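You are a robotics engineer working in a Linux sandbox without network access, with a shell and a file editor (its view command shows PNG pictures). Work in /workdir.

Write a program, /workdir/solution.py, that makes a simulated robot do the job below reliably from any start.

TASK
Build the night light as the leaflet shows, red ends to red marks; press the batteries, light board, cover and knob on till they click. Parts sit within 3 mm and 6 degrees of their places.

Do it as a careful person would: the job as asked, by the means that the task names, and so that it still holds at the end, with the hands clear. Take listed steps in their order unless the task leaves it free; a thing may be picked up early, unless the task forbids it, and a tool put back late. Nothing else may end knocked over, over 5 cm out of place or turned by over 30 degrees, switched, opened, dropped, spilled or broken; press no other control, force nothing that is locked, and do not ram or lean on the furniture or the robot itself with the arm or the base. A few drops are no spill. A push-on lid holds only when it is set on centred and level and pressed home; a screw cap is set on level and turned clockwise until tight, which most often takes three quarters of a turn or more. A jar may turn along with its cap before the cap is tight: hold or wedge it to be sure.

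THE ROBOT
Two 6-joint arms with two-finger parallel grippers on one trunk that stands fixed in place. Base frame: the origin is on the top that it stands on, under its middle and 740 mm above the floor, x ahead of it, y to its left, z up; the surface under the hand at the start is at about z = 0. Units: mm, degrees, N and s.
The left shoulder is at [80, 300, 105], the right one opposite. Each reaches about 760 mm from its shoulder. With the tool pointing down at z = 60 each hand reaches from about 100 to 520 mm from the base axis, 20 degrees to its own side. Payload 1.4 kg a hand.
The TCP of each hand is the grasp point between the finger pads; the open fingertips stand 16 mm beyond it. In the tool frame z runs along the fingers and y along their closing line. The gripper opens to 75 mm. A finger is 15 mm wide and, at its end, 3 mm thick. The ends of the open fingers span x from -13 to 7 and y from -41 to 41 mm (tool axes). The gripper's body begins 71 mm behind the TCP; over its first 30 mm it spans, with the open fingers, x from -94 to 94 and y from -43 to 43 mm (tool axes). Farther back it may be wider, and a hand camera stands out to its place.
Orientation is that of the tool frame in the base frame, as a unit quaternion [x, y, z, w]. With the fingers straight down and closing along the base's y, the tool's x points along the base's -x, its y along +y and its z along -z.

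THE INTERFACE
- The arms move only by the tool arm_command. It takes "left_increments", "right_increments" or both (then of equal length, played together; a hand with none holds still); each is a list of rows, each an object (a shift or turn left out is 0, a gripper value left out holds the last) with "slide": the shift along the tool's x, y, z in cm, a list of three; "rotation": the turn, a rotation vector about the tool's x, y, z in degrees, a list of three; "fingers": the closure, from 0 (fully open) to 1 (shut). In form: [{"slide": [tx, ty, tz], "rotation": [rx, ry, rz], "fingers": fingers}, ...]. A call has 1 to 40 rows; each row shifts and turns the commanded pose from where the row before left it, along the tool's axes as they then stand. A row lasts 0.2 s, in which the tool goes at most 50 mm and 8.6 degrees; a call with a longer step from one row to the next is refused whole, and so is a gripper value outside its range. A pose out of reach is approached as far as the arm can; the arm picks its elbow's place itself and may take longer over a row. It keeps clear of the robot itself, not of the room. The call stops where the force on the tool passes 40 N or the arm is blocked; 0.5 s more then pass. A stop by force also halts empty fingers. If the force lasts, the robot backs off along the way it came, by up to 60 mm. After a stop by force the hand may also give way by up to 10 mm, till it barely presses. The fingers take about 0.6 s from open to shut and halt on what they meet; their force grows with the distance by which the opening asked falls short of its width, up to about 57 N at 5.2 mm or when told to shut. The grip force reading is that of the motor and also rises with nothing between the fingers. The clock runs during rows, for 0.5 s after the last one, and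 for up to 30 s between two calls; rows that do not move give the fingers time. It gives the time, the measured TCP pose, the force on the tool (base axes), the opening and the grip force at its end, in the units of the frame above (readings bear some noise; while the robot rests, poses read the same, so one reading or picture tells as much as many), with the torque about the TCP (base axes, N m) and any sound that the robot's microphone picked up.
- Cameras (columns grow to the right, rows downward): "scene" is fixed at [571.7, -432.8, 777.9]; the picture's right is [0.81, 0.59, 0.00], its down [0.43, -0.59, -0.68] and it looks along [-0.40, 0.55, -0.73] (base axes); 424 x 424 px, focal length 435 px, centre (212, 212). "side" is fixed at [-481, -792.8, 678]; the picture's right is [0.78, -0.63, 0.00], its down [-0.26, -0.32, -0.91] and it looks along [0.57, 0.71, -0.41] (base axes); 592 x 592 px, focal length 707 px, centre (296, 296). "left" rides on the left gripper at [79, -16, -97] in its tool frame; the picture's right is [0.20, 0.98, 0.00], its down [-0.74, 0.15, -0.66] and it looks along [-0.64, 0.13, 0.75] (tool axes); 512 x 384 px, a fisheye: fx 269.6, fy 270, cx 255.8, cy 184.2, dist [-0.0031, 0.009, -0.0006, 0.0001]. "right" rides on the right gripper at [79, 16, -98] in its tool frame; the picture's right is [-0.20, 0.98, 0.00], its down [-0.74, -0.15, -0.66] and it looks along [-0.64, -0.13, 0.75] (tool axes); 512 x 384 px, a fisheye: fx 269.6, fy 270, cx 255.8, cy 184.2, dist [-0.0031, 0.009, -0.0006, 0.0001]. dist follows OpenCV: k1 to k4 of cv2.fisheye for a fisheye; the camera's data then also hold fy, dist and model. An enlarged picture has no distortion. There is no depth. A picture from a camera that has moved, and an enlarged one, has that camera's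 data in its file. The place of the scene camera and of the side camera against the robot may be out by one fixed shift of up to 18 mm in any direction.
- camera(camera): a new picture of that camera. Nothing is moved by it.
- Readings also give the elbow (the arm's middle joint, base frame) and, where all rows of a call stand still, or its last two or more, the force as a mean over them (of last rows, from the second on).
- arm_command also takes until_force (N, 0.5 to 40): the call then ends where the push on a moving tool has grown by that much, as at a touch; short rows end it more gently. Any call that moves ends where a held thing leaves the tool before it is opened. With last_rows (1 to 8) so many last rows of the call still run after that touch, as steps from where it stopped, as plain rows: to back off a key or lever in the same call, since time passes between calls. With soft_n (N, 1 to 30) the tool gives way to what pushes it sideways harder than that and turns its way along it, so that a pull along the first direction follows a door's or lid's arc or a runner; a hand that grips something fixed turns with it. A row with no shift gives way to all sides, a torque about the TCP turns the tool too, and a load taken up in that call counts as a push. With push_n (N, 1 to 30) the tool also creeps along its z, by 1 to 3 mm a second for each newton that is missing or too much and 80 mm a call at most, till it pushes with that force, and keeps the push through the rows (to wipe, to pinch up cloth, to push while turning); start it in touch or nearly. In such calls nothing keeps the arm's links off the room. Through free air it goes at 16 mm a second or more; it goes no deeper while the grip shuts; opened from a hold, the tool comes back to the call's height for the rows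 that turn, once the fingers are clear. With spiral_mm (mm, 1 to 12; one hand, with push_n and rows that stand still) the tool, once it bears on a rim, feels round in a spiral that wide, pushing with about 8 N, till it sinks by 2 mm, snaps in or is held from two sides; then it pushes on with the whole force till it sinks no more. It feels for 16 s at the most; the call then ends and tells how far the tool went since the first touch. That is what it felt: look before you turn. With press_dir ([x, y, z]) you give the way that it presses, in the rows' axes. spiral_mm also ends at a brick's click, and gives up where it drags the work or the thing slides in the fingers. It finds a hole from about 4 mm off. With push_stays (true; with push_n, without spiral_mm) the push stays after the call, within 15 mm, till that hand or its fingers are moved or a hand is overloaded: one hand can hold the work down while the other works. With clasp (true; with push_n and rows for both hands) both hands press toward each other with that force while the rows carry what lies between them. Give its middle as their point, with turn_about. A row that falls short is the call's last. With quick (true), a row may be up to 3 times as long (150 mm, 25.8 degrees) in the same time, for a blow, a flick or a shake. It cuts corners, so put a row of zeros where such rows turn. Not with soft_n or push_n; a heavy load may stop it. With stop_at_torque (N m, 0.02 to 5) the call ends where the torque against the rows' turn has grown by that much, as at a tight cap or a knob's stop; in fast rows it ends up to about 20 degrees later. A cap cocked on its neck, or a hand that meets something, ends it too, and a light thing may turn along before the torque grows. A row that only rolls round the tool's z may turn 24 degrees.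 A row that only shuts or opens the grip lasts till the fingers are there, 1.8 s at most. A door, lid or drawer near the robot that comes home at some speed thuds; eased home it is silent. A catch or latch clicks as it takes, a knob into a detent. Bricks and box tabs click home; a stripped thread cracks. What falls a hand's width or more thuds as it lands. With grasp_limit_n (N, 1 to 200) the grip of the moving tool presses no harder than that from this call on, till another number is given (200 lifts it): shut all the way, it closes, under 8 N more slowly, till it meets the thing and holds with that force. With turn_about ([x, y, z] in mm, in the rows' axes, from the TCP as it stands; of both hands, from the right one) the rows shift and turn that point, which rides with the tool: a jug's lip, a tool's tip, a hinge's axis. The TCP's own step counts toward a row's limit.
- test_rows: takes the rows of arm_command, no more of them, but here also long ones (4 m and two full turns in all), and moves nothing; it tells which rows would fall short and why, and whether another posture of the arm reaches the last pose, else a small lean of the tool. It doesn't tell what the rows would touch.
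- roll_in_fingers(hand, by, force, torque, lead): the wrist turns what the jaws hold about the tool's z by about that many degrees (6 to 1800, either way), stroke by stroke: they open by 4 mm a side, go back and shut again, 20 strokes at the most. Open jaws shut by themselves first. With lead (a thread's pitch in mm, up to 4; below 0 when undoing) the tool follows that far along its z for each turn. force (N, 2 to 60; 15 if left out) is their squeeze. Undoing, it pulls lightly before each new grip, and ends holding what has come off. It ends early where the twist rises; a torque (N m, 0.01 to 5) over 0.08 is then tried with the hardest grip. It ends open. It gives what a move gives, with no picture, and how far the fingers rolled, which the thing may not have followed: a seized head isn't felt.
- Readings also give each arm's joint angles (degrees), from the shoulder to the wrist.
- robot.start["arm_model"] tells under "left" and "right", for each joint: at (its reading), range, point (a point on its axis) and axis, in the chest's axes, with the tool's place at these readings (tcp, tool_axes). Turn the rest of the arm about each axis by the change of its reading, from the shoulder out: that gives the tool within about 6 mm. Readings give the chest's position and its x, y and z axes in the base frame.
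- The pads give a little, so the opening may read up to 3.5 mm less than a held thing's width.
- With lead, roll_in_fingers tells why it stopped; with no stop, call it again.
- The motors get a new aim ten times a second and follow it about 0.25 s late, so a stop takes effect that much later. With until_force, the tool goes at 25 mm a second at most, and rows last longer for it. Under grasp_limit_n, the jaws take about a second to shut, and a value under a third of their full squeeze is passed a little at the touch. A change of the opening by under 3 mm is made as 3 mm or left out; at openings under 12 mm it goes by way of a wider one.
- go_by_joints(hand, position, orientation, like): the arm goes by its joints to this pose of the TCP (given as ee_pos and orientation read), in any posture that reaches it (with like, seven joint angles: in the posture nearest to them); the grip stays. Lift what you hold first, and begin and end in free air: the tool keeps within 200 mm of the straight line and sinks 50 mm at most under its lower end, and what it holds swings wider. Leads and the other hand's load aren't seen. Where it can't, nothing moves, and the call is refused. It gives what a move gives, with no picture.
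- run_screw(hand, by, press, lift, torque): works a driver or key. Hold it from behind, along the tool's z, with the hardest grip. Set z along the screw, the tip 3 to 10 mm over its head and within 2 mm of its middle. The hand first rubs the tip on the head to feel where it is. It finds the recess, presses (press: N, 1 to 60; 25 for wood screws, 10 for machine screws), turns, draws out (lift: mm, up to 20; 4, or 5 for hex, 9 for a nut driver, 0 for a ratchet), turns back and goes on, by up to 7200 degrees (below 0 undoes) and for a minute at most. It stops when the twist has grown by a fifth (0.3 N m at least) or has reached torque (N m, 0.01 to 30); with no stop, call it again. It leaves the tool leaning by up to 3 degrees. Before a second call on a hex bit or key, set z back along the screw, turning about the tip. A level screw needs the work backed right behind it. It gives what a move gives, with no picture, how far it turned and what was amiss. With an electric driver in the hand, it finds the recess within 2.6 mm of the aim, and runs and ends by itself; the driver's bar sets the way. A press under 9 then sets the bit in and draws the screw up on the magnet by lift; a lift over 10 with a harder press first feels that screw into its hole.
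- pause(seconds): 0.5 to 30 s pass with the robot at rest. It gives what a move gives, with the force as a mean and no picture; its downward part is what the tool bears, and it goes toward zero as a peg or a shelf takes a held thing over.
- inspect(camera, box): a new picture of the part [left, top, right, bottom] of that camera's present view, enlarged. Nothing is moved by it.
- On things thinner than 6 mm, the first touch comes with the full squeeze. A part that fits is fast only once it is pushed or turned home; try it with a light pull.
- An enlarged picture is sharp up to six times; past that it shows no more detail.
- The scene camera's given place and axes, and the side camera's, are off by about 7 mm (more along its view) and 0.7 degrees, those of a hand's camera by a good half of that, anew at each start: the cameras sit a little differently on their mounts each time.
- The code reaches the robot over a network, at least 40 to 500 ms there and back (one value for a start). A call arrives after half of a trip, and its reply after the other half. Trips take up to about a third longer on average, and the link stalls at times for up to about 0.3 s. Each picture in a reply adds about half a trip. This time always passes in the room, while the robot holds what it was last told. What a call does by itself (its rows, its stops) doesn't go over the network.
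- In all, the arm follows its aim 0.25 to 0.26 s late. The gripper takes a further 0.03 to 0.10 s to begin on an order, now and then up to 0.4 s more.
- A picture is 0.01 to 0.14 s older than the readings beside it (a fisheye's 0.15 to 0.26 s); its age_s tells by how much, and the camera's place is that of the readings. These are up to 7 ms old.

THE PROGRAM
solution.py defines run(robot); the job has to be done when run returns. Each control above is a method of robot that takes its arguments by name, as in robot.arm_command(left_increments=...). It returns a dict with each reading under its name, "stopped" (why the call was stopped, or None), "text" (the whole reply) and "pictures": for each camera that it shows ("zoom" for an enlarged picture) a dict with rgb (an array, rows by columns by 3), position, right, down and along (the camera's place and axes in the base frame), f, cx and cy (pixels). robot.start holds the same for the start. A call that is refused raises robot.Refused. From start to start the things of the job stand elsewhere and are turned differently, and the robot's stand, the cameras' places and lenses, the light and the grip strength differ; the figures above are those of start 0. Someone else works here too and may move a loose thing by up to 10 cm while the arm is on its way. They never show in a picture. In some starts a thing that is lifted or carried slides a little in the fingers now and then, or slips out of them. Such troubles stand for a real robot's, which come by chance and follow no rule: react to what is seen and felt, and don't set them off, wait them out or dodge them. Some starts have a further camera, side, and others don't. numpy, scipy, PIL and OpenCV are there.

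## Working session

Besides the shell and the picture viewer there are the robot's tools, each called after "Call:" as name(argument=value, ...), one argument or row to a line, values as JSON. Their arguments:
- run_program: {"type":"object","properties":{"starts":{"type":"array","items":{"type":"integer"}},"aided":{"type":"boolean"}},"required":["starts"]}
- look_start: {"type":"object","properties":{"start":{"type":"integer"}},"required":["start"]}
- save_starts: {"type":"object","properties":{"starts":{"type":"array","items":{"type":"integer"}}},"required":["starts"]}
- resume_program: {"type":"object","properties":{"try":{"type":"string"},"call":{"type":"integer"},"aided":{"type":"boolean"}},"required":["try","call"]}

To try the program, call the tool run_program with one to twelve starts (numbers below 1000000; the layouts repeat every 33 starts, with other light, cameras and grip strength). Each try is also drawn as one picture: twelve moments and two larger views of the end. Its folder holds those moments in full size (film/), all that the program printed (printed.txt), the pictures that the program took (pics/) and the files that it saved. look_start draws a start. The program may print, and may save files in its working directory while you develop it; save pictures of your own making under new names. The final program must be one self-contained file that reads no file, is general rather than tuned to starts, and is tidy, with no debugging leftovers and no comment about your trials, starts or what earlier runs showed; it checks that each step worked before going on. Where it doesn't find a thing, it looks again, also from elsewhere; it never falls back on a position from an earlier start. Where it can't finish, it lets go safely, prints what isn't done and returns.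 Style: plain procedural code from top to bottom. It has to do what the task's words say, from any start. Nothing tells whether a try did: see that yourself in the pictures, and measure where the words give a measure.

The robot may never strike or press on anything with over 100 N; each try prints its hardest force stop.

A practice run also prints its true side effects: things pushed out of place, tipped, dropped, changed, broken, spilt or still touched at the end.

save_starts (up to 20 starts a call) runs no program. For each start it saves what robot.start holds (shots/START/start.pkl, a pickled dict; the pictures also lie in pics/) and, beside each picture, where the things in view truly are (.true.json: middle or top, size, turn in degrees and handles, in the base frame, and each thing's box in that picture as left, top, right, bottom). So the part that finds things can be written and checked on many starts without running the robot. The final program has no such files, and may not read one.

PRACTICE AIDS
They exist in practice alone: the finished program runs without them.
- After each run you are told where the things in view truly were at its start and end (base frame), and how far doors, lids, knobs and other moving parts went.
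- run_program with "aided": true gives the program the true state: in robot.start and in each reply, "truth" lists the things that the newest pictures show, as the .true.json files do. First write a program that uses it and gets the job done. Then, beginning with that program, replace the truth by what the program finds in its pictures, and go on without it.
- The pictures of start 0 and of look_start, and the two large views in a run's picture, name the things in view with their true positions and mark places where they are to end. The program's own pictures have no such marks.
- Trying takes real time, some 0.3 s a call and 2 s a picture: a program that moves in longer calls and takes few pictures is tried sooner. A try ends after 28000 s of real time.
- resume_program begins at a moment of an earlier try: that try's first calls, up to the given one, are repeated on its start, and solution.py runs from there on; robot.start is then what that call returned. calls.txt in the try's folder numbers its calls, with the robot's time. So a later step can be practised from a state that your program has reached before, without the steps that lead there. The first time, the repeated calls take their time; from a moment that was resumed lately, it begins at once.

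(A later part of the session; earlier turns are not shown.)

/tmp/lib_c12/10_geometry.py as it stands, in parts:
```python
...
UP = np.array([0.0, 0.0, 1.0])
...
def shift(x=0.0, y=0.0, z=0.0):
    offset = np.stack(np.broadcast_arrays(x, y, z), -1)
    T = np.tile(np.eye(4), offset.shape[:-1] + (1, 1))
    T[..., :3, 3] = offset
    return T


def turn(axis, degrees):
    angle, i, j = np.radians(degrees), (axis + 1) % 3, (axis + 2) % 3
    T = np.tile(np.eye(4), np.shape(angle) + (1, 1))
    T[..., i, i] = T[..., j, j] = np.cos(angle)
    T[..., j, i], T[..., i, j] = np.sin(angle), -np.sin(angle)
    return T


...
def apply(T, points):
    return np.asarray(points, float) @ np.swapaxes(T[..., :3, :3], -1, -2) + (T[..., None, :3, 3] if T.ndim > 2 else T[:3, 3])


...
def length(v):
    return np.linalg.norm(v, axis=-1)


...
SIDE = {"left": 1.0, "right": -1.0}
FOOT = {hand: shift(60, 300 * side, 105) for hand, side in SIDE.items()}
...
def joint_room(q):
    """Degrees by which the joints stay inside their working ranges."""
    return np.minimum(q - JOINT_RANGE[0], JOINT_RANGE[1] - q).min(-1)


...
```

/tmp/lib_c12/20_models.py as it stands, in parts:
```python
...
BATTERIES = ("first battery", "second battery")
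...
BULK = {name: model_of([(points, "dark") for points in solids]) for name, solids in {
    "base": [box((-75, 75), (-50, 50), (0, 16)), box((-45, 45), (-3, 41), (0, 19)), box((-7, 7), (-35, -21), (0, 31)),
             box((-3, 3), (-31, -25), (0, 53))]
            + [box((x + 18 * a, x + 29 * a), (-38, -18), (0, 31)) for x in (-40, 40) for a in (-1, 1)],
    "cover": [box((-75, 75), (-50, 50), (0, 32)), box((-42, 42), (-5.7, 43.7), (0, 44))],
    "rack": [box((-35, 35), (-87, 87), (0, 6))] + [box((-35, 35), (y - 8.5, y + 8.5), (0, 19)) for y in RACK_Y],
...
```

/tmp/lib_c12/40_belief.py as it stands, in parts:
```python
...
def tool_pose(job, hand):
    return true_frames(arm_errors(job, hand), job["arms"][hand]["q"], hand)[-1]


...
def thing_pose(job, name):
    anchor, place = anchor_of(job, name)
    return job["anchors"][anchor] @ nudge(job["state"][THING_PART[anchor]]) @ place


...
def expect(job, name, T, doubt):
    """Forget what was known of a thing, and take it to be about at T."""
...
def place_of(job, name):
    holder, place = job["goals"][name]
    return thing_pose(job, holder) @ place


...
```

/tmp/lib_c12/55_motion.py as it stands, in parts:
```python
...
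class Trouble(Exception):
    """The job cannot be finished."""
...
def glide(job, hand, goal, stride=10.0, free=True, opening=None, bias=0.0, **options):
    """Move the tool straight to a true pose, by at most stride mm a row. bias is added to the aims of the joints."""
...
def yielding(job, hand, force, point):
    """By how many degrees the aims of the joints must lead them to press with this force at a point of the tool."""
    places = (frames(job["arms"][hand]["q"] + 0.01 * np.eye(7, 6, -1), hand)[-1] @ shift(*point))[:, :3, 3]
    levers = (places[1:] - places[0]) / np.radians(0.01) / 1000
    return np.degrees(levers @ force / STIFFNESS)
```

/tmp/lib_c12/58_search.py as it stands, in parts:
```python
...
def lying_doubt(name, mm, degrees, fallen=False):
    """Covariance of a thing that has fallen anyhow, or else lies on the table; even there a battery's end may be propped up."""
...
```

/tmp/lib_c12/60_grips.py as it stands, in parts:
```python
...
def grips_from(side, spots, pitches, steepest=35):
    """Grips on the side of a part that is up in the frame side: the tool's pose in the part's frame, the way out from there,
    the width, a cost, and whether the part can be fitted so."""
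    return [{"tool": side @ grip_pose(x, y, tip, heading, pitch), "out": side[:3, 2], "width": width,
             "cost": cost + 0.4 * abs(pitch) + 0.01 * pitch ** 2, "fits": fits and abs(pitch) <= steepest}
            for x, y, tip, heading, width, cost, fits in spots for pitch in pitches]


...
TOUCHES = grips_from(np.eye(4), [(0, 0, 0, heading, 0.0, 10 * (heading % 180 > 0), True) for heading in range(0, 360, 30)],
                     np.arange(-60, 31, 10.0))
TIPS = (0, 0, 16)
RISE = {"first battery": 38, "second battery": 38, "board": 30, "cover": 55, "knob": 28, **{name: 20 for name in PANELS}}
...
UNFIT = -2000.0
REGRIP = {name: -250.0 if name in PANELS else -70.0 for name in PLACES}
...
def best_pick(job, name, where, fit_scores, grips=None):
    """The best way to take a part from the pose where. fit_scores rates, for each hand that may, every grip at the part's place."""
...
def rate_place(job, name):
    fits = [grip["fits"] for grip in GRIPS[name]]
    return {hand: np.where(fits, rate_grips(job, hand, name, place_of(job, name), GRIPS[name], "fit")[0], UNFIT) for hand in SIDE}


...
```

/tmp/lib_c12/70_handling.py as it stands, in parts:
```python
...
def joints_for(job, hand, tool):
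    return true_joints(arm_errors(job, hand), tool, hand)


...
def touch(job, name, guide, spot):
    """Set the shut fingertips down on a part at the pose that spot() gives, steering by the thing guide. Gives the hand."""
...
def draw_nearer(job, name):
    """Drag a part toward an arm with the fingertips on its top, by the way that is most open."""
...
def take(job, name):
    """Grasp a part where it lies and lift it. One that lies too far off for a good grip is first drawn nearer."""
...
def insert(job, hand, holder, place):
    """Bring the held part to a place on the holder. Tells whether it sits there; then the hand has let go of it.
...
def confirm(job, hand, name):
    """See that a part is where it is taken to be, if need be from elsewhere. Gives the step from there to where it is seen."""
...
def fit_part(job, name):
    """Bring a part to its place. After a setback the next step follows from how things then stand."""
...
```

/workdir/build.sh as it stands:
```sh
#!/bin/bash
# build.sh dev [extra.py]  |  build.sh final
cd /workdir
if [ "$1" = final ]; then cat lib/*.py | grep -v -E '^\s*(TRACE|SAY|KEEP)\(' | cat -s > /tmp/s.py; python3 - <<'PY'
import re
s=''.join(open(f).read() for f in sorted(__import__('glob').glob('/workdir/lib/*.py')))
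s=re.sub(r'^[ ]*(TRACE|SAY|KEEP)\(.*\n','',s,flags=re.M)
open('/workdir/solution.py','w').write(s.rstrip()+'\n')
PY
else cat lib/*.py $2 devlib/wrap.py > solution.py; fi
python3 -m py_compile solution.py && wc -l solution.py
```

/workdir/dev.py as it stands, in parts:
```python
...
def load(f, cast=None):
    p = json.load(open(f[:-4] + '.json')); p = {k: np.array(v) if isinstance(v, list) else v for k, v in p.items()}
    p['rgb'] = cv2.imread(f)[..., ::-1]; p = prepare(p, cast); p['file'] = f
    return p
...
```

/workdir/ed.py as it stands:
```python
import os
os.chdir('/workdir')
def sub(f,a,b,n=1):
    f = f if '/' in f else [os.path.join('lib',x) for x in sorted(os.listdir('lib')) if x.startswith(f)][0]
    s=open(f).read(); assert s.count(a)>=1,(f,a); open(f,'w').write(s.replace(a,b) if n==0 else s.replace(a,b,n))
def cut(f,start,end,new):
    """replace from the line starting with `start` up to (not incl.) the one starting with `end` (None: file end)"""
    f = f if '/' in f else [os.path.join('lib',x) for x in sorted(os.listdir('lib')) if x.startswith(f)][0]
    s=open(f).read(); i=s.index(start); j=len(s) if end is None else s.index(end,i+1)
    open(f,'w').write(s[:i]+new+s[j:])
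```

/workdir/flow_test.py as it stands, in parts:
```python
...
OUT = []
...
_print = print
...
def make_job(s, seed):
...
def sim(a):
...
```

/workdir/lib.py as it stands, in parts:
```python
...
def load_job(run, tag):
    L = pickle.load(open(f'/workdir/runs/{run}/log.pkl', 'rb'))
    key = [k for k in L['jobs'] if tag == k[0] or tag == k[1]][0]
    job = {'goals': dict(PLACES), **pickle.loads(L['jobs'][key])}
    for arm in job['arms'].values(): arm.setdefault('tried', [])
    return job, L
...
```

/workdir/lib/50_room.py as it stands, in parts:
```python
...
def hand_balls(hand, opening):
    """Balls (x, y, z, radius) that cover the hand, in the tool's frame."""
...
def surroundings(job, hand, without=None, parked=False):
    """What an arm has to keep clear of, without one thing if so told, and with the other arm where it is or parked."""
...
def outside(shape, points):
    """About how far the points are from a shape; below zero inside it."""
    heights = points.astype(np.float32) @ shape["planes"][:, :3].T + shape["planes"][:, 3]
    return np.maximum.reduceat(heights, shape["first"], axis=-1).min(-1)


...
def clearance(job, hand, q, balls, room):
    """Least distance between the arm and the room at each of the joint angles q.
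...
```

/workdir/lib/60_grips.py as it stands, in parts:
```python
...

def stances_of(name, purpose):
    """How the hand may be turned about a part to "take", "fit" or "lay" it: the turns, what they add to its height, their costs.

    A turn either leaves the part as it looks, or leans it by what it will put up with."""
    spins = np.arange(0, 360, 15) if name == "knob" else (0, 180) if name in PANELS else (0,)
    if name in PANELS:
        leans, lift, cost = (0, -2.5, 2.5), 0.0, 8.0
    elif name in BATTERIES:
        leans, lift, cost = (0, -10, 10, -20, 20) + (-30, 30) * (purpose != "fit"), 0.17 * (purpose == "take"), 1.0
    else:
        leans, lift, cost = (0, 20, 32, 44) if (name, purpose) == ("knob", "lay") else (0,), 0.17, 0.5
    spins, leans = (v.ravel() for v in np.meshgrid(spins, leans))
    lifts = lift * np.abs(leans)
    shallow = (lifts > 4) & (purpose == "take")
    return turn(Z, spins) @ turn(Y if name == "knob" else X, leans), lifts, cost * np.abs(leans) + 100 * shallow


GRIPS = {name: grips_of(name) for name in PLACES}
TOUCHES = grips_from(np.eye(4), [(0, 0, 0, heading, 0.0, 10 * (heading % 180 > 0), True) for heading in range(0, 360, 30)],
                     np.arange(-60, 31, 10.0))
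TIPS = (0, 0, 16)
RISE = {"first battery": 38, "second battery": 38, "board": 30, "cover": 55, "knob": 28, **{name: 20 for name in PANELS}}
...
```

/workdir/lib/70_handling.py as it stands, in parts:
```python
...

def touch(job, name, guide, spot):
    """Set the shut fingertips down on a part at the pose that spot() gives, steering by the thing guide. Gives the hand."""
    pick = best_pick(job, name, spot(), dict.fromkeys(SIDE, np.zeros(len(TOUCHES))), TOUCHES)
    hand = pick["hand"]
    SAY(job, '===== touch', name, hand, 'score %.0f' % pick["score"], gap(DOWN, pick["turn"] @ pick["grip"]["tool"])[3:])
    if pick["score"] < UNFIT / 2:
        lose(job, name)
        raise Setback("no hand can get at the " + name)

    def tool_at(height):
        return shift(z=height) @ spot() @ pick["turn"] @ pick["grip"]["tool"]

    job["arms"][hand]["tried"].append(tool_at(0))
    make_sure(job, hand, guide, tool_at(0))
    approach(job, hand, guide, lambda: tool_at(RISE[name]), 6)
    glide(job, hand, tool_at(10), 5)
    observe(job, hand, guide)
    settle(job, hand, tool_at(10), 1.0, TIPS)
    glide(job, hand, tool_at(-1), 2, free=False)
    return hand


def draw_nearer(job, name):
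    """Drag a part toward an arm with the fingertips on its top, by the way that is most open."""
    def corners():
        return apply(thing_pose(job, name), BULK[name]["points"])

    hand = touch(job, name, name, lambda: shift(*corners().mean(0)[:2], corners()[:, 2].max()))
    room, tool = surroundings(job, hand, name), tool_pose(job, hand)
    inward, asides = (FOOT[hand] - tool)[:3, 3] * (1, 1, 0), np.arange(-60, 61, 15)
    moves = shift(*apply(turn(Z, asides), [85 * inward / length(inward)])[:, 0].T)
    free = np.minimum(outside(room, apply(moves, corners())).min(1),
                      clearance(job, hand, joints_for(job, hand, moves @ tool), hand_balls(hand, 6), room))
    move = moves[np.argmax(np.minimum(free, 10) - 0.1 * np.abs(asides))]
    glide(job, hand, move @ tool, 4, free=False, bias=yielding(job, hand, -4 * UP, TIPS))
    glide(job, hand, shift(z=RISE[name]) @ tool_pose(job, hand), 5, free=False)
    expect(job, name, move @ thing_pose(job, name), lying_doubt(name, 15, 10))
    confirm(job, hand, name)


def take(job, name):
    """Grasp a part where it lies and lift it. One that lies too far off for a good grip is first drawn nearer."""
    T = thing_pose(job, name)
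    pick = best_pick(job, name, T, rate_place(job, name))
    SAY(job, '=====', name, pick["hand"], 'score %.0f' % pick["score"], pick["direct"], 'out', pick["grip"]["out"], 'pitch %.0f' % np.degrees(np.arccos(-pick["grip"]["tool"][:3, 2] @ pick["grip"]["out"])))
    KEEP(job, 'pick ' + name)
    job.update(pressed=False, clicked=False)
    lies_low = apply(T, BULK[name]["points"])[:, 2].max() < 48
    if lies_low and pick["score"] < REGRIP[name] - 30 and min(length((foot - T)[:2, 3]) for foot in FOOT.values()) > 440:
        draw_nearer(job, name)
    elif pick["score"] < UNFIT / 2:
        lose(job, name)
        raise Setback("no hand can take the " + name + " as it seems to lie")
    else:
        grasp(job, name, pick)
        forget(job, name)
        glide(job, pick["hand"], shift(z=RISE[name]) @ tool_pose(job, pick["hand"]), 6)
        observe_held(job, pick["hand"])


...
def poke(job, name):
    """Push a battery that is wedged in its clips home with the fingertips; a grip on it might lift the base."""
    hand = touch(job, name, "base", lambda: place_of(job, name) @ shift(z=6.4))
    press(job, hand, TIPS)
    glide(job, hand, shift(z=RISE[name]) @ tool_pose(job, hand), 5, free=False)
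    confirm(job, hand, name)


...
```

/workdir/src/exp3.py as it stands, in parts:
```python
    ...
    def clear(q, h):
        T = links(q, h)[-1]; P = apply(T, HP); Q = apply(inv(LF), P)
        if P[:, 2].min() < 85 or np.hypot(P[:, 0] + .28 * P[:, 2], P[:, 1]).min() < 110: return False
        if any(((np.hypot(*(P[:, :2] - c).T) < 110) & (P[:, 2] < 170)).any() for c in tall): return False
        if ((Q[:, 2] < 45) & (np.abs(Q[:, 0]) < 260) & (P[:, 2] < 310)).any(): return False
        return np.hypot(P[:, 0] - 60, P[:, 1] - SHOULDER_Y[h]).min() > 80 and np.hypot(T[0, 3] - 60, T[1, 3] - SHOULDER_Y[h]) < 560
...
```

```bash
cd /workdir && python3 - <<'E'
from ed import *
sub('60', '''TOUCHES = grips_from(np.eye(4), [(0, 0, 0, heading, 0.0, 10 * (heading % 180 > 0), True) for heading in range(0, 360, 30)],
                     np.arange(-60, 31, 10.0))
''', '')
sub('60', '''def stances_of(name, purpose):''', '''def touches_at(offsets):
    """Ways to set the shut fingertips on a part's top, at these offsets along it."""
    spots = [(x, 0, 0, heading, 0.0, abs(x) + 10 * (heading % 180 > 0), True) for x in offsets for heading in range(0, 360, 30)]
    return grips_from(np.eye(4), spots, np.arange(-70, 31, 10.0))


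def stances_of(name, purpose):''')
sub('70', '''def touch(job, name, guide, spot):
    """Set the shut fingertips down on a part at the pose that spot() gives, steering by the thing guide. Gives the hand."""
    pick = best_pick(job, name, spot(), dict.fromkeys(SIDE, np.zeros(len(TOUCHES))), TOUCHES)
''', '''def touch(job, name, guide, spot, touches):
    """Set the shut fingertips down on a part at the pose that spot() gives, steering by the thing guide. Gives the hand."""
    pick = best_pick(job, name, spot(), dict.fromkeys(SIDE, np.zeros(len(touches))), touches)
''')
sub('70', '''lambda: place_of(job, name) @ shift(z=6.4))''', '''lambda: place_of(job, name) @ shift(z=6.4), touches_at([0]))''')
cut('70', 'def draw_nearer(job, name):', 'def take(job, name):', '''def draw_out(job, name, fit_scores):
    """Drag a part, with the fingertips on its top, to where it can be taken better. A battery goes lengthwise, lest it roll."""
    def top():
        T = thing_pose(job, name)
        corners = apply(T, BULK[name]["points"])
        return shift(*corners.mean(0)[:2], corners[:, 2].max()) @ turn(Z, np.degrees(np.arctan2(T[Y, X], T[X, X])))

    def merit(move):
        T, tools = move @ thing_pose(job, name), shift(*np.outer(move[:3, 3], (0.3, 0.6, 1))) @ tool
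        q, corners = joints_for(job, hand, tools), apply(T, BULK[name]["points"])
        free = min(outside(room, corners).min(), length(corners[:, :2]).min() - 55, joint_room(q).min(),
                   clearance(job, hand, q, hand_balls(hand, 6), room).min() + 2)
        far = min(length((foot - T)[:2, 3]) for foot in FOOT.values())
        return max(best_pick(job, name, T, fit_scores)["score"], -300) - 0.5 * abs(far - 300) if free > 0 else UNFIT + free

    hand = touch(job, name, name, top, touches_at([0] if name == "knob" else [0, -18, 18]))
    room, tool = surroundings(job, hand, name), tool_pose(job, hand)
    headings = (-30, 0, 30, 150, 180, 210) if name in BATTERIES else np.arange(0, 360, 30)
    move = max([shift(*(top() @ turn(Z, heading))[:3, X] * far) for heading in headings for far in (45, 85)], key=merit)
    SAY(job, 'drag', move[:2, 3], merit(move))
    glide(job, hand, move @ tool, 4, free=False, bias=yielding(job, hand, -4 * UP, TIPS))
    glide(job, hand, shift(z=RISE[name]) @ tool_pose(job, hand), 5, free=False)
    expect(job, name, move @ thing_pose(job, name), lying_doubt(name, 15, 10))
    confirm(job, hand, name)


''')
sub('70', '''    """Grasp a part where it lies and lift it. One that lies too far off for a good grip is first drawn nearer."""
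    T = thing_pose(job, name)
    pick = best_pick(job, name, T, rate_place(job, name))
''', '''    """Grasp a part where it lies and lift it. One that lies too far off or too hemmed in for a good grip is first drawn out."""
    T, fit_scores = thing_pose(job, name), rate_place(job, name)
    pick = best_pick(job, name, T, fit_scores)
''')
sub('70', '''    lies_low = apply(T, BULK[name]["points"])[:, 2].max() < 48
    if lies_low and pick["score"] < REGRIP[name] - 30 and min(length((foot - T)[:2, 3]) for foot in FOOT.values()) > 440:
        draw_nearer(job, name)
''', '''    heights = apply(T, BULK[name]["points"])[:, 2]
    far = min(length((foot - T)[:2, 3]) for foot in FOOT.values()) > 440
    if heights.min() < 5 and heights.max() < 48 and pick["score"] < REGRIP[name] - (30 if far else 280):
        draw_out(job, name, fit_scores)
''')
E
grep -n "def cut" -A12 ed.py; grep -n "TOUCHES\|draw_nearer" lib/* devlib/*
cat > t.py <<'E'
src = open('/workdir/flow_test.py').read().split('def sim(a)')[0]; exec(src)
def SAY2(job, *a, only=True):
    if a[0] == 'drag': OUT.append('D%s%.0f' % (a[1].round(), a[2]))
    else: SAY1(job, *a)
SAY1, SAY = SAY, SAY2
def find_lost(job):
    for n, T in KEPT.items():
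        if n not in (*job['anchors'], *job['fitted'], *[a['holds'] for a in job['arms'].values()]): raise Trouble('lost')
KEPT = {}
def one(r):
    s, name = r[:2]; job = pickle.loads(r[5]); job['robot'] = Fake; OUT.clear(); KEPT[name] = 0; t = time.time()
    try: fit_part(job, name)
    except Trouble as e: OUT.append('**' + str(e))
    KEPT.clear()
    _print('%2d' % s, r[4][:2,3].round(), ' '.join(o for o in OUT if o)[:260], '%.0fs' % (time.time() - t), flush=True)
R = [r for r in pickle.load(open('v/moved1.pkl', 'rb')) if r[3] < -100]
job, L = load_job('043_start107', 81)
job.pop('robot', None)
for a in job['arms'].values(): a['lens'] = make_job(8, 0)['arms']['left']['lens']
R.insert(0, (107, 'second battery', 0, 0, thing_pose(job, 'second battery'), pickle.dumps(job)))
with Pool(2) as p: p.map(one, R, 1)
E
time python3 t.py 2>&1 | tail -40
```

```text
6:def cut(f,start,end,new):
7-    """replace from the line starting with `start` up to (not incl.) the one starting with `end` (None: file end)"""
8-    f = f if '/' in f else [os.path.join('lib',x) for x in sorted(os.listdir('lib')) if x.startswith(f)][0]
9-    s=open(f).read(); i=s.index(start); j=len(s) if end is None else s.index(end,i+1)
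10-    open(f,'w').write(s[:i]+new+s[j:])
 0 [150. 329.] boa:l-1941 Tl D[78. 35.]72 boa:l132 3s
 6 [636. 367.] fir:l-102~ Tl D[-34.  30.]-36 fir:l90 3s
107 [120. 235.] sec:l-180~ sec:r124 7s
15 [780. 276.] fir:l-1932 Tl [no hand can get at the first battery] **lost 0s
 7 [525. 531.] boa:l-1940 Tl D[-83. -18.]64 boa:l132 2s
15 [766. 295.] fir:l-1932 Tl [no hand can get at the first battery] **lost 0s
15 [731. 393.] fir:l-232~ Tl D[-44.  -8.]-237 fir:l-70~ fir:l141 4s
15 [750. 301.] fir:l-1932 Tl D[-44.  -8.]-254 fir:l-81~ fir:l140 3s
15 [796. 331.] fir:l-1932 Tl [no hand can get at the first battery] **lost 0s
15 [814. 345.] fir:l-1932 Tl [no hand can get at the first battery] **lost 0s
15 [626. 184.] boa:l-1940 Tl D[-82.  22.]20 boa:l117 1s
15 [638. 323.] boa:l-1940 Tl D[-82. -22.]5 boa:l103 1s
15 [683. 168.] boa:l-1940 Tl D[-60.  60.]-434 boa:l-1941 Tl D[-82. -22.]25 boa:l120 1s
15 [707. 168.] boa:l-1940 Tl D[-43.  12.]-458 boa:l-1941 Tl D[-60.  60.]-423 boa:l-1941 Tl D[-82.  22.]46 boa:l127 2s
15 [687. 265.] boa:l-1940 Tl D[-43.  12.]-442 boa:l-1941 Tl D[-82. -22.]-5 boa:l97 1s
19 [ 78. 131.] boa:l-1940 Tl D[ 28. -80.]109 boa:r132 3s
19 [ 80. 123.] boa:l-1940 Tl D[ 28. -80.]114 boa:r132 3s
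19 [ 78. 131.] boa:l-1940 Tl D[ 28. -80.]109 boa:r132 3s
19 [118. 270.] kno:l-1927 Tl [no hand can get at the knob] **lost 2s
28 [475. 597.] boa:l-1941 Tl D[-69. -50.]70 boa:l132 2s
28 [514. 564.] boa:l-1941 Tl D[-69. -50.]60 boa:l130 2s
31 [637. 571.] fir:l-173~ Tl D[-82.  22.]-19 fir:l118 3s
26 [134. 283.] fir:l-1927 Tl D[45. 72.]61 fir:l146 7s
real	0m28.075s
user	0m51.297s
sys	0m3.491s
```

```bash
cd /workdir && ./build.sh dev && time python3 flow_test.py all 1 2>&1 | tail -40 | cut -c1-200
```

```text
2345 solution.py
 1 fir:l132 sec:l124 boa:l132 cov:l146 kno:l146 wav:l140 (cover0) hil:l136 (cover0) mou:l134 (cover0) sun:r120 (cover0) 9s
 0 fir:l128 sec:l130 boa:l-62~ boa:l132 cov:l144 kno:l146 wav:l140 (cover0) hil:r136 (cover1) mou:l123 (cover0) sun:l125 (cover0) 13s
 2 fir:l109 sec:l128 boa:l124 cov:l146 kno:l138 wav:l140 (cover1) hil:l133 (cover1) mou:r119 (cover0) sun:r120 (cover0) 9s
 4 fir:l131 sec:l87 boa:l3~ boa:l132 cov:l146 kno:l146 wav:r140 (cover1) hil:l125 (cover0) mou:l123 (cover0) sun:l125 (cover0) 12s
 3 fir:l-18~ fir:r120 sec:l-5~ sec:l144 boa:l112 cov:l3~ cov:l144 kno:l146 wav:l140 (cover1) hil:l130 (cover1) mou:l121 (cover0) sun:l99 (cover0) 18s
 5 fir:l139 sec:l146 boa:l130 cov:l137 kno:l146 wav:l140 (cover0) hil:l127 (cover1) mou:l86 (cover1) sun:l73 (cover0) 10s
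 6 fir:l87 sec:r142 boa:r128 cov:l146 kno:l146 wav:l127 (cover0) hil:r127 (cover0) mou:r120 (cover0) sun:r125 (cover0) 11s
 7 fir:l146 sec:l146 boa:l132 cov:l146 kno:l146 wav:l140 (cover0) hil:l130 (cover0) mou:l123 (cover0) sun:l130 (cover0) 12s
 8 fir:l62 sec:l136 boa:r132 cov:r146 kno:r138 wav:r140 (cover1) hil:r133 (cover1) mou:r123 (cover0) sun:r141 (cover1) 11s
10 fir:l134 sec:l146 boa:l3~ boa:l132 cov:l125 kno:l146 wav:l140 (cover0) hil:l136 (cover1) mou:l123 (cover0) sun:l141 (cover1) 11s
 9 fir:l3~ fir:r143 sec:r134 boa:l1~ boa:r130 cov:r146 kno:l134 wav:r140 (cover0) hil:r136 (cover0) mou:r131 (cover0) sun:r126 (cover0) 13s
11 fir:l146 sec:l128 boa:l133 cov:l146 kno:l146 wav:r140 (cover0) hil:r133 (cover0) mou:r123 (cover0) sun:r133 (cover0) 10s
12 fir:l134 sec:r73 boa:r132 cov:r146 kno:r146 wav:r140 (cover0) hil:r136 (cover0) mou:r134 (cover0) sun:r135 (cover0) 11s
14 fir:r143 sec:r141 boa:r132 cov:r144 kno:l138 wav:r140 (cover0) hil:r136 (cover0) mou:r120 (cover0) sun:r116 (cover0) 11s
13 fir:l130 sec:r146 boa:l-2~ boa:l127 cov:r144 kno:r138 wav:r140 (cover0) hil:r136 (cover0) mou:r132 (cover1) sun:r141 (cover1) 13s
15 fir:l-76~ fir:l144 sec:l134 boa:l-1940 Tl boa:l120 cov:l144 kno:l146 wav:l140 (cover0) hil:l130 (cover0) mou:l123 (cover0) sun:l134 (cover0) 12s
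16 fir:l133 sec:l-7~ sec:r144 boa:r126 cov:l146 kno:l146 wav:r140 (cover1) hil:l119 (cover0) mou:l109 (cover0) sun:l94 (cover0) 13s
18 fir:l137 sec:l130 boa:l-9~ boa:l130 cov:l138 kno:l142 wav:l138 (cover0) hil:l127 (cover0) mou:l97 (cover0) sun:l57 (cover0) 9s
17 fir:l3~ fir:l134 sec:l3~ sec:r144 boa:r132 cov:r146 kno:l125 wav:r140 (cover0) hil:r136 (cover0) mou:r126 (cover0) sun:r112 (cover0) 15s
19 fir:l114 sec:l133 boa:l128 cov:l144 kno:l146 wav:r140 (cover0) hil:r134 (cover0) mou:r126 (cover0) sun:l108 (cover0) 10s
20 fir:r128 sec:l120 boa:r76 cov:r146 kno:r144 wav:r140 (cover0) hil:r136 (cover0) mou:r128 (cover0) sun:r115 (cover0) 10s
21 fir:r143 sec:l141 boa:r132 cov:r144 kno:l146 wav:r140 (cover0) hil:r136 (cover0) mou:r123 (cover1) sun:r101 (cover0) 10s
22 fir:r146 sec:r92 boa:r84 cov:r146 kno:l105 wav:r140 (cover0) hil:r136 (cover0) mou:r124 (cover0) sun:r141 (cover0) 10s
23 fir:l136 sec:r135 boa:l116 cov:r146 kno:r146 wav:r140 (cover0) hil:r136 (cover1) mou:r124 (cover1) sun:r129 (cover1) 11s
24 fir:l118 sec:l146 boa:l-13~ boa:l132 cov:l146 kno:l146 wav:l140 (cover0) hil:l130 (cover1) mou:r103 (cover1) sun:r106 (cover1) 8s
25 fir:l86 sec:l146 boa:l132 cov:l141 kno:l146 wav:r140 (cover0) hil:r130 (cover0) mou:r123 (cover0) sun:r134 (cover0) 10s
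26 fir:l146 sec:l141 boa:l132 cov:l146 kno:l146 wav:r140 (cover1) hil:r130 (cover0) mou:r122 (cover0) sun:r138 (cover1) 12s
27 fir:r107 sec:l134 boa:r-2~ boa:r132 cov:l102 kno:r141 wav:r140 (cover0) hil:r135 (cover0) mou:r129 (cover0) sun:r115 (cover0) 12s
28 fir:l3~ fir:l146 sec:l115 boa:l132 cov:l146 kno:l145 wav:l140 (cover0) hil:l130 (cover0) mou:l123 (cover0) sun:l138 (cover0) 15s
29 fir:l134 sec:r146 boa:r130 cov:r146 kno:r146 wav:r140 (cover0) hil:r133 (cover0) mou:r102 (cover1) sun:l76 (cover0) 11s
30 fir:l130 sec:r16 boa:l125 cov:r120 kno:l146 wav:r140 (cover0) hil:r136 (cover0) mou:r112 (cover0) sun:r94 (cover0) 10s
31 fir:l118 sec:l-5~ sec:l134 boa:l128 cov:l146 kno:l146 wav:l140 (cover0) hil:l135 (cover0) mou:l123 (cover0) sun:l134 (cover0) 12s
32 fir:l84 sec:l132 boa:l130 cov:l144 kno:l146 wav:r140 (cover0) hil:r133 (cover0) mou:l123 (cover0) sun:r134 (cover0) 10s
real	3m11.204s
user	5m46.842s
sys	0m23.609s
```

Call:
run_program(
  starts=[107,96],
  aided=true,
)

```text
start 107: the program ran to its end; ended at 617 s after 314 calls; force stops 0; side effects: none; picture: runs/045_start107/film.png
truly, at the start (base frame, mm): lamp base middle [352.0, -79.0, 27.0], turned 48.0 degrees; wave panel middle [404.0, -356.0, 31.0], turned -10.0 degrees; hill panel middle [413.0, -310.0, 43.0], turned -10.0 degrees; mountain panel middle [421.0, -265.0, 56.0], turned -10.0 degrees; sun panel middle [429.0, -221.0, 70.0], turned -10.0 degrees; battery middle [153.0, 191.0, 7.0], turned -69.0 degrees; battery middle [122.0, 138.0, 7.0], turned 15.0 degrees; light board middle [247.0, -242.0, 8.0], turned -96.0 degrees; slotted cover middle [206.0, 22.0, 22.0], turned 104.0 degrees; dimmer knob middle [67.0, -73.0, 9.0], turned 59.0 degrees; panel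 rack middle [417.0, -288.0, 10.0], turned -10.0 degrees; leaflet middle [526.0, 135.0, 133.0], turned -35.0 degrees; battery rest middle [21.0, 134.0, 7.0], turned 45.0 degrees
truly, at the end (base frame, mm): lamp base middle [353.0, -79.0, 27.0], turned 48.0 degrees; wave panel middle [352.0, -78.0, 65.0], turned 48.0 degrees; hill panel middle [343.0, -70.0, 77.0], turned 48.0 degrees; mountain panel middle [335.0, -63.0, 90.0], turned 48.0 degrees; sun panel middle [327.0, -56.0, 104.0], turned 48.0 degrees; battery middle [401.0, -68.0, 27.0], turned 48.0 degrees; battery middle [347.0, -128.0, 27.0], turned 47.0 degrees; light board middle [339.0, -67.0, 24.0], turned 48.0 degrees; slotted cover middle [353.0, -79.0, 32.0], turned 48.0 degrees; dimmer knob middle [374.0, -98.0, 51.0], turned -179.0 degrees; panel rack middle [417.0, -287.0, 10.0], turned -10.0 degrees; battery rest middle [21.0, 134.0, 7.0], turned 45.0 degrees; leaflet middle [526.0, 135.0, 133.0], turned -35.0 degrees
The night light is built.
calls 314 cpu 55

start 96: the program ran to its end; ended at 644 s after 358 calls; force stops 0; side effects: none; picture: runs/045_start96/film.png
truly, at the start (base frame, mm): lamp base middle [167.0, 33.0, 27.0], turned -33.0 degrees; wave panel middle [267.0, -124.0, 31.0], turned -109.0 degrees; hill panel middle [310.0, -140.0, 43.0], turned -109.0 degrees; mountain panel middle [354.0, -155.0, 56.0], turned -109.0 degrees; sun panel middle [396.0, -169.0, 70.0], turned -109.0 degrees; battery middle [163.0, 242.0, 7.0], turned 28.0 degrees; battery middle [258.0, 292.0, 7.0], turned -176.0 degrees; light board middle [445.0, 190.0, 8.0], turned 73.0 degrees; slotted cover middle [405.0, 19.0, 22.0], turned 102.0 degrees; dimmer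 knob middle [357.0, 347.0, 9.0], turned -6.0 degrees; panel rack middle [332.0, -147.0, 10.0], turned -109.0 degrees; battery rest middle [260.0, 430.0, 7.0], turned 0.0 degrees; leaflet middle [590.0, 65.0, 133.0], turned -91.0 degrees
truly, at the end (base frame, mm): lamp base middle [166.0, 31.0, 27.0], turned -33.0 degrees; wave panel middle [168.0, 33.0, 65.0], turned 147.0 degrees; hill panel middle [174.0, 43.0, 77.0], turned 148.0 degrees; mountain panel middle [179.0, 52.0, 90.0], turned 147.0 degrees; sun panel middle [185.0, 61.0, 104.0], turned -33.0 degrees; battery middle [117.0, 30.0, 27.0], turned -33.0 degrees; battery middle [184.0, -14.0, 27.0], turned -33.0 degrees; light board middle [176.0, 47.0, 24.0], turned -33.0 degrees; slotted cover middle [166.0, 31.0, 32.0], turned -33.0 degrees; dimmer knob middle [151.0, 8.0, 51.0], turned -41.0 degrees; battery rest middle [260.0, 430.0, 7.0], turned 0.0 degrees; panel rack middle [332.0, -147.0, 10.0], turned -109.0 degrees
Trying again: the second battery has moved
Trying again: the cover slipped out of the fingers
The night light is built.
calls 358 cpu 60
```

```bash
cd /workdir && cat devlib/exp11.py; awk '/===== second battery/{f=1} /===== board/{f=0} f' runs/043_start96/said.txt | cut -c1-170; echo; awk '/===== second battery/{f=1} /===== board/{f=0} f' runs/045_start96/said.txt | cut -c1-170
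```

```text
# ---------------------------------------------------------------- go on from a kept moment (practice only)
def resumed(robot):
    import pickle, glob
    here = np.array(robot.start['left_ee_pos'] + robot.start['right_ee_pos'])
    best = None
    for f in glob.glob('/workdir/runs/%s/log.pkl' % RUNS):
        L = pickle.load(open(f, 'rb'))
        for key in L['jobs']:
            r = [e[2] for e in L['log'][:key[0] + 1] if 'left_ee_pos' in e[2]][-1]
            d = length(np.array(r['left_ee_pos'] + r['right_ee_pos']) - here) + abs(r['time_s'] - robot.start['time_s']) / 20
            if best is None or d < best[0]: best = d, f, key, L['jobs'][key]
    print('resumed', best[1].split('/')[-2], best[2], '%.1f' % best[0])
    job = {'goals': dict(PLACES), 'clicked': False, 'pressed': False, **pickle.loads(best[3]), 'robot': robot}
    for arm in job['arms'].values(): arm.setdefault('tried', [])
    return job, next(n for n in PLACES if not at_place(job, n))
def run(robot):
    job, name = resumed(robot)
    try:
        fit_part(job, name); print('fitted', name)
    except Trouble as trouble:
        print('Stopped:', trouble)
RUNS = '032_*'
[68 104s] ===== second battery right score 13 True out [0. 0. 1.] pitch 0
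[71 117s]   #24 observe second battery share 0.88 n 46 odd 13 moved [ 15.9 -13.7  12.5  -4.9   0.2  -0.9]
[74 127s]   #25 observe second battery share 0.76 n 67 odd 5 moved [ 2.8  0.7  3.5 -2.  -0.5  0.5]
[76 128s]   #26 observe second battery share 0.81 n 104 odd 21 moved [-0.2  0.4  0.9 -6.   0.9 -0.5]
[80 134s]     unsettled [-0.3  1.4  2.6 -0.2 -0.2  0.3]
[81 136s] closed second battery 0.0 [-2.   7.9  3.9 -1.4 -0.6  0.3]
[83 139s] SETBACK the fingers missed the second battery
[87 153s]   mark second battery [256.7 379.1] 0.64
[88 153s]   #27 found 0.82 True second battery share 0.81 n 88 odd 6 moved [-1.3 -4.8 -7.1  1.   1.2  0.1]
[88 153s] ===== second battery left score -7 False out [0. 0. 1.] pitch 0
[90 159s]   #28 observe second battery share 0.98 n 123 odd 4 moved [-0.7 -1.1  0.1  0.  -2.4  1.3]
[94 165s]     unsettled [ 1.1 -1.   6.8  0.5  0.2 -0.3]
[94 165s] closed second battery 27.8 [ 0.8 -0.8  6.1  0.5 -0.  -0.3]
[96 169s] SETBACK the fingers missed the second battery
[98 172s]   mark second battery [258.2 379.9] 0.70
[99 172s]   #29 found 0.84 True second battery share 0.80 n 95 odd 2 moved [-0.7 -3.6 -2.7  0.4 -0.1  1.1]
[99 172s] ===== second battery left score -27 False out [0. 0. 1.] pitch 0
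[101 181s]   #30 observe second battery share 0.84 n 113 odd 26 moved [ 1.8  1.4 -0.2  1.  -0.3  0.1]
[103 185s] closed second battery 49.2 [ 0.2 -0.2  0.  -0.3  0.3 -0. ]
[105 187s]   #31 held second battery share 0.73 n 94 odd -1 moved [-0.5  0.4 -0.5  0.3  0.  -0.2]
[105 187s] halt second battery [278.  313.4   7.4]
[107 196s]   #32 held second battery share 0.98 n 123 odd -1 moved [-0.4 -0.2  0.3  0.  -0.6 -0.5]
[118 212s]   #33 observe second battery share 0.99 n 89 odd 19 moved [ 0.5  0.2 -1.7  0.5  0.3  0.7]
[118 212s] ===== second battery left score 146 True out [0. 0. 1.] pitch 0
[120 219s]   #34 observe second battery share 0.99 n 136 odd 2 moved [ 1.2  0.2 -0.2 -0.2  1.2  0.1]
[123 224s] closed second battery 13.0 [-0.2  0.5 -0.6 -0.  -0.  -0.1]
[125 227s]   #35 held second battery share 0.87 n 73 odd -1 moved [-0.1  0.1 -0.   0.   0.5  0.1]
[127 234s]   #36 observe base share 0.92 n 404 odd 2 moved [-0.8 -0.2  0.7 -0.4  0.1 -0. ]
[128 234s]   #37 held second battery share 0.99 n 83 odd -1 moved [-0.2  0.1  0.2 -0.1  0.2  0.2]
[130 237s]   #38 observe base share 0.93 n 381 odd 0 moved [ 0.1 -0.1  0.1  0.   0.2 -0.1]
[135 243s]     unsettled [ 0.9 -0.3 -1.2  0.2  0.3 -0.2]
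[135 243s] try second battery base (0, 0) 0
[136 246s] down second battery [ 0.  -0.1  4.4  0.1  0.2 -0.3] [ 0.8 -0.3  2.8]
[138 250s]   pressed 11 True [ 0.3  0.9 10.4]
[143 256s]   #39 observe second battery share 0.90 n 97 odd 2 moved [-0.4  0.9 -0.4 -0.4 -0.4 -0.4]

[75 123s] ===== second battery right score 16 True out [0. 0. 1.] pitch 0
[78 136s]   #28 observe second battery share 1.00 n 60 odd 1 moved [15.6 -5.9 -6.4  0.1 -0.2 -1. ]
[81 147s]   #29 observe second battery share 0.70 n 60 odd 4 moved [ 2.7 -1.4  5.2 -0.6 -1.3  1. ]
[81 147s] SETBACK the second battery has moved
[81 147s] ===== second battery left score 3 False out [0. 0. 1.] pitch 0
[85 163s]   #30 observe second battery share 0.96 n 123 odd 0 moved [-0.8 -1.  -0.6  0.1 -0.   0.3]
[87 164s]   #31 observe second battery share 0.98 n 148 odd 3 moved [-0.  -1.  -0.1  0.  -0.2  0.1]
[90 169s] closed second battery 13.0 [ 0.4  0.1 -0.2 -0.2  0.2 -0.1]
[92 172s]   #32 held second battery share 0.91 n 79 odd -1 moved [ 0.  -0.1  0.4 -0.  -0.1 -0. ]
[92 172s] halt second battery [342.  258.4   7.4]
[94 182s]   #33 held second battery share 0.86 n 76 odd -1 moved [ 0.  -0.1 -0.  -0.1 -0.3 -0.1]
[105 198s]   #34 observe second battery share 0.94 n 82 odd 1 moved [ 0.2 -5.1 -1.1  0.1 -1.   0.2]
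[105 198s] ===== second battery left score 146 True out [0. 0. 1.] pitch 0
[108 209s]   #35 observe second battery share 0.94 n 130 odd 4 moved [ 1.4 -0.4 -0.2 -0.   1.7 -0. ]
[110 210s]   #36 observe second battery share 0.91 n 137 odd 2 moved [ 0.3 -0.1 -0.7  0.   0.9  0.1]
[112 214s] closed second battery 13.0 [-0.5  0.5  0.5 -0.1 -0.   0. ]
[114 216s]   #37 held second battery share 0.99 n 81 odd -1 moved [-0.   0.1  0.5  0.3  1.1  0.2]
[116 223s]   #38 observe base share 0.91 n 406 odd 1 moved [-0.3 -0.5  0.9 -0.3  0.1  0.2]
[117 223s]   #39 held second battery share 0.98 n 81 odd -1 moved [-0.2  0.1  0.3  0.1  0.2  0.2]
[119 226s]   #40 observe base share 0.92 n 382 odd 1 moved [-0.4 -0.2  0.4 -0.   0.2  0. ]
[121 228s] try second battery base (0, 0) 0
[122 231s] down second battery [ 0.9  0.4  4.6  0.1 -0.2  0.2] [ 0.4 -0.8  2.2]
[124 235s]   pressed 11 True [ 0.   0.4 10.1]
[129 241s]   #41 observe second battery share 0.85 n 92 odd 1 moved [ 0.1  1.1 -0.3 -0.3 -0.6  0.1]
```

```bash
cd /workdir && python3 - <<'E'
from ed import *
sub('60', "+ 100 * shallow", "+ 170 * shallow")
E
sed -i "s/^RUNS = .*/RUNS = '043_start107'/" devlib/exp11.py && ./build.sh dev devlib/exp11.py && sed -n 78,86p runs/043_start107/calls.txt | cut -c1-150
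```

```text
2369 solution.py
78 160.7 s inspect
79 162.8 s arm_command
80 163.1 s camera
81 164.5 s inspect
82 169.3 s arm_command
83 169.5 s inspect
84 177.4 s arm_command
85 180.3 s arm_command
86 180.6 s inspect
```

Call:
resume_program(
  try="043_start107",
  call=99,
  aided=true,
)

```text
start 107: the program ran to its end; ended at 559 s after 146 calls; force stops 0; side effects: none; picture: runs/046_start107/film.png
truly, at the start (base frame, mm): lamp base middle [352.0, -79.0, 27.0], turned 48.0 degrees; wave panel middle [404.0, -356.0, 31.0], turned -10.0 degrees; hill panel middle [413.0, -310.0, 43.0], turned -10.0 degrees; mountain panel middle [421.0, -265.0, 56.0], turned -10.0 degrees; sun panel middle [429.0, -221.0, 70.0], turned -10.0 degrees; battery middle [153.0, 191.0, 7.0], turned -69.0 degrees; battery middle [122.0, 138.0, 7.0], turned 15.0 degrees; light board middle [247.0, -242.0, 8.0], turned -96.0 degrees; slotted cover middle [206.0, 22.0, 22.0], turned 104.0 degrees; dimmer knob middle [67.0, -73.0, 9.0], turned 59.0 degrees; panel rack middle [417.0, -288.0, 10.0], turned -10.0 degrees; leaflet middle [526.0, 135.0, 133.0], turned -35.0 degrees; battery rest middle [21.0, 134.0, 7.0], turned 45.0 degrees
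truly, at the end (base frame, mm): lamp base middle [352.0, -79.0, 27.0], turned 48.0 degrees; wave panel middle [404.0, -356.0, 31.0], turned -10.0 degrees; hill panel middle [413.0, -310.0, 43.0], turned -10.0 degrees; mountain panel middle [421.0, -265.0, 56.0], turned -10.0 degrees; sun panel middle [429.0, -221.0, 70.0], turned -10.0 degrees; battery middle [400.0, -68.0, 27.0], turned 48.0 degrees; battery middle [346.0, -127.0, 27.0], turned 49.0 degrees; light board middle [247.0, -242.0, 8.0], turned -96.0 degrees; slotted cover middle [211.0, 14.0, 22.0], turned 104.0 degrees; dimmer knob middle [67.0, -73.0, 9.0], turned 59.0 degrees; leaflet middle [526.0, 135.0, 133.0], turned -35.0 degrees; panel rack middle [417.0, -288.0, 10.0], turned -10.0 degrees; battery rest middle [21.0, 134.0, 7.0], turned 45.0 degrees
resumed 043_start107 (99, 'pick second battery') 0.2
Trying again: the second battery is not seen where it was left
Trying again: the second battery is not seen where it was left
Trying again: the second battery is not seen where it was left
Trying again: the second battery is not seen where it was left
fitted second battery
calls 146 cpu 52
```

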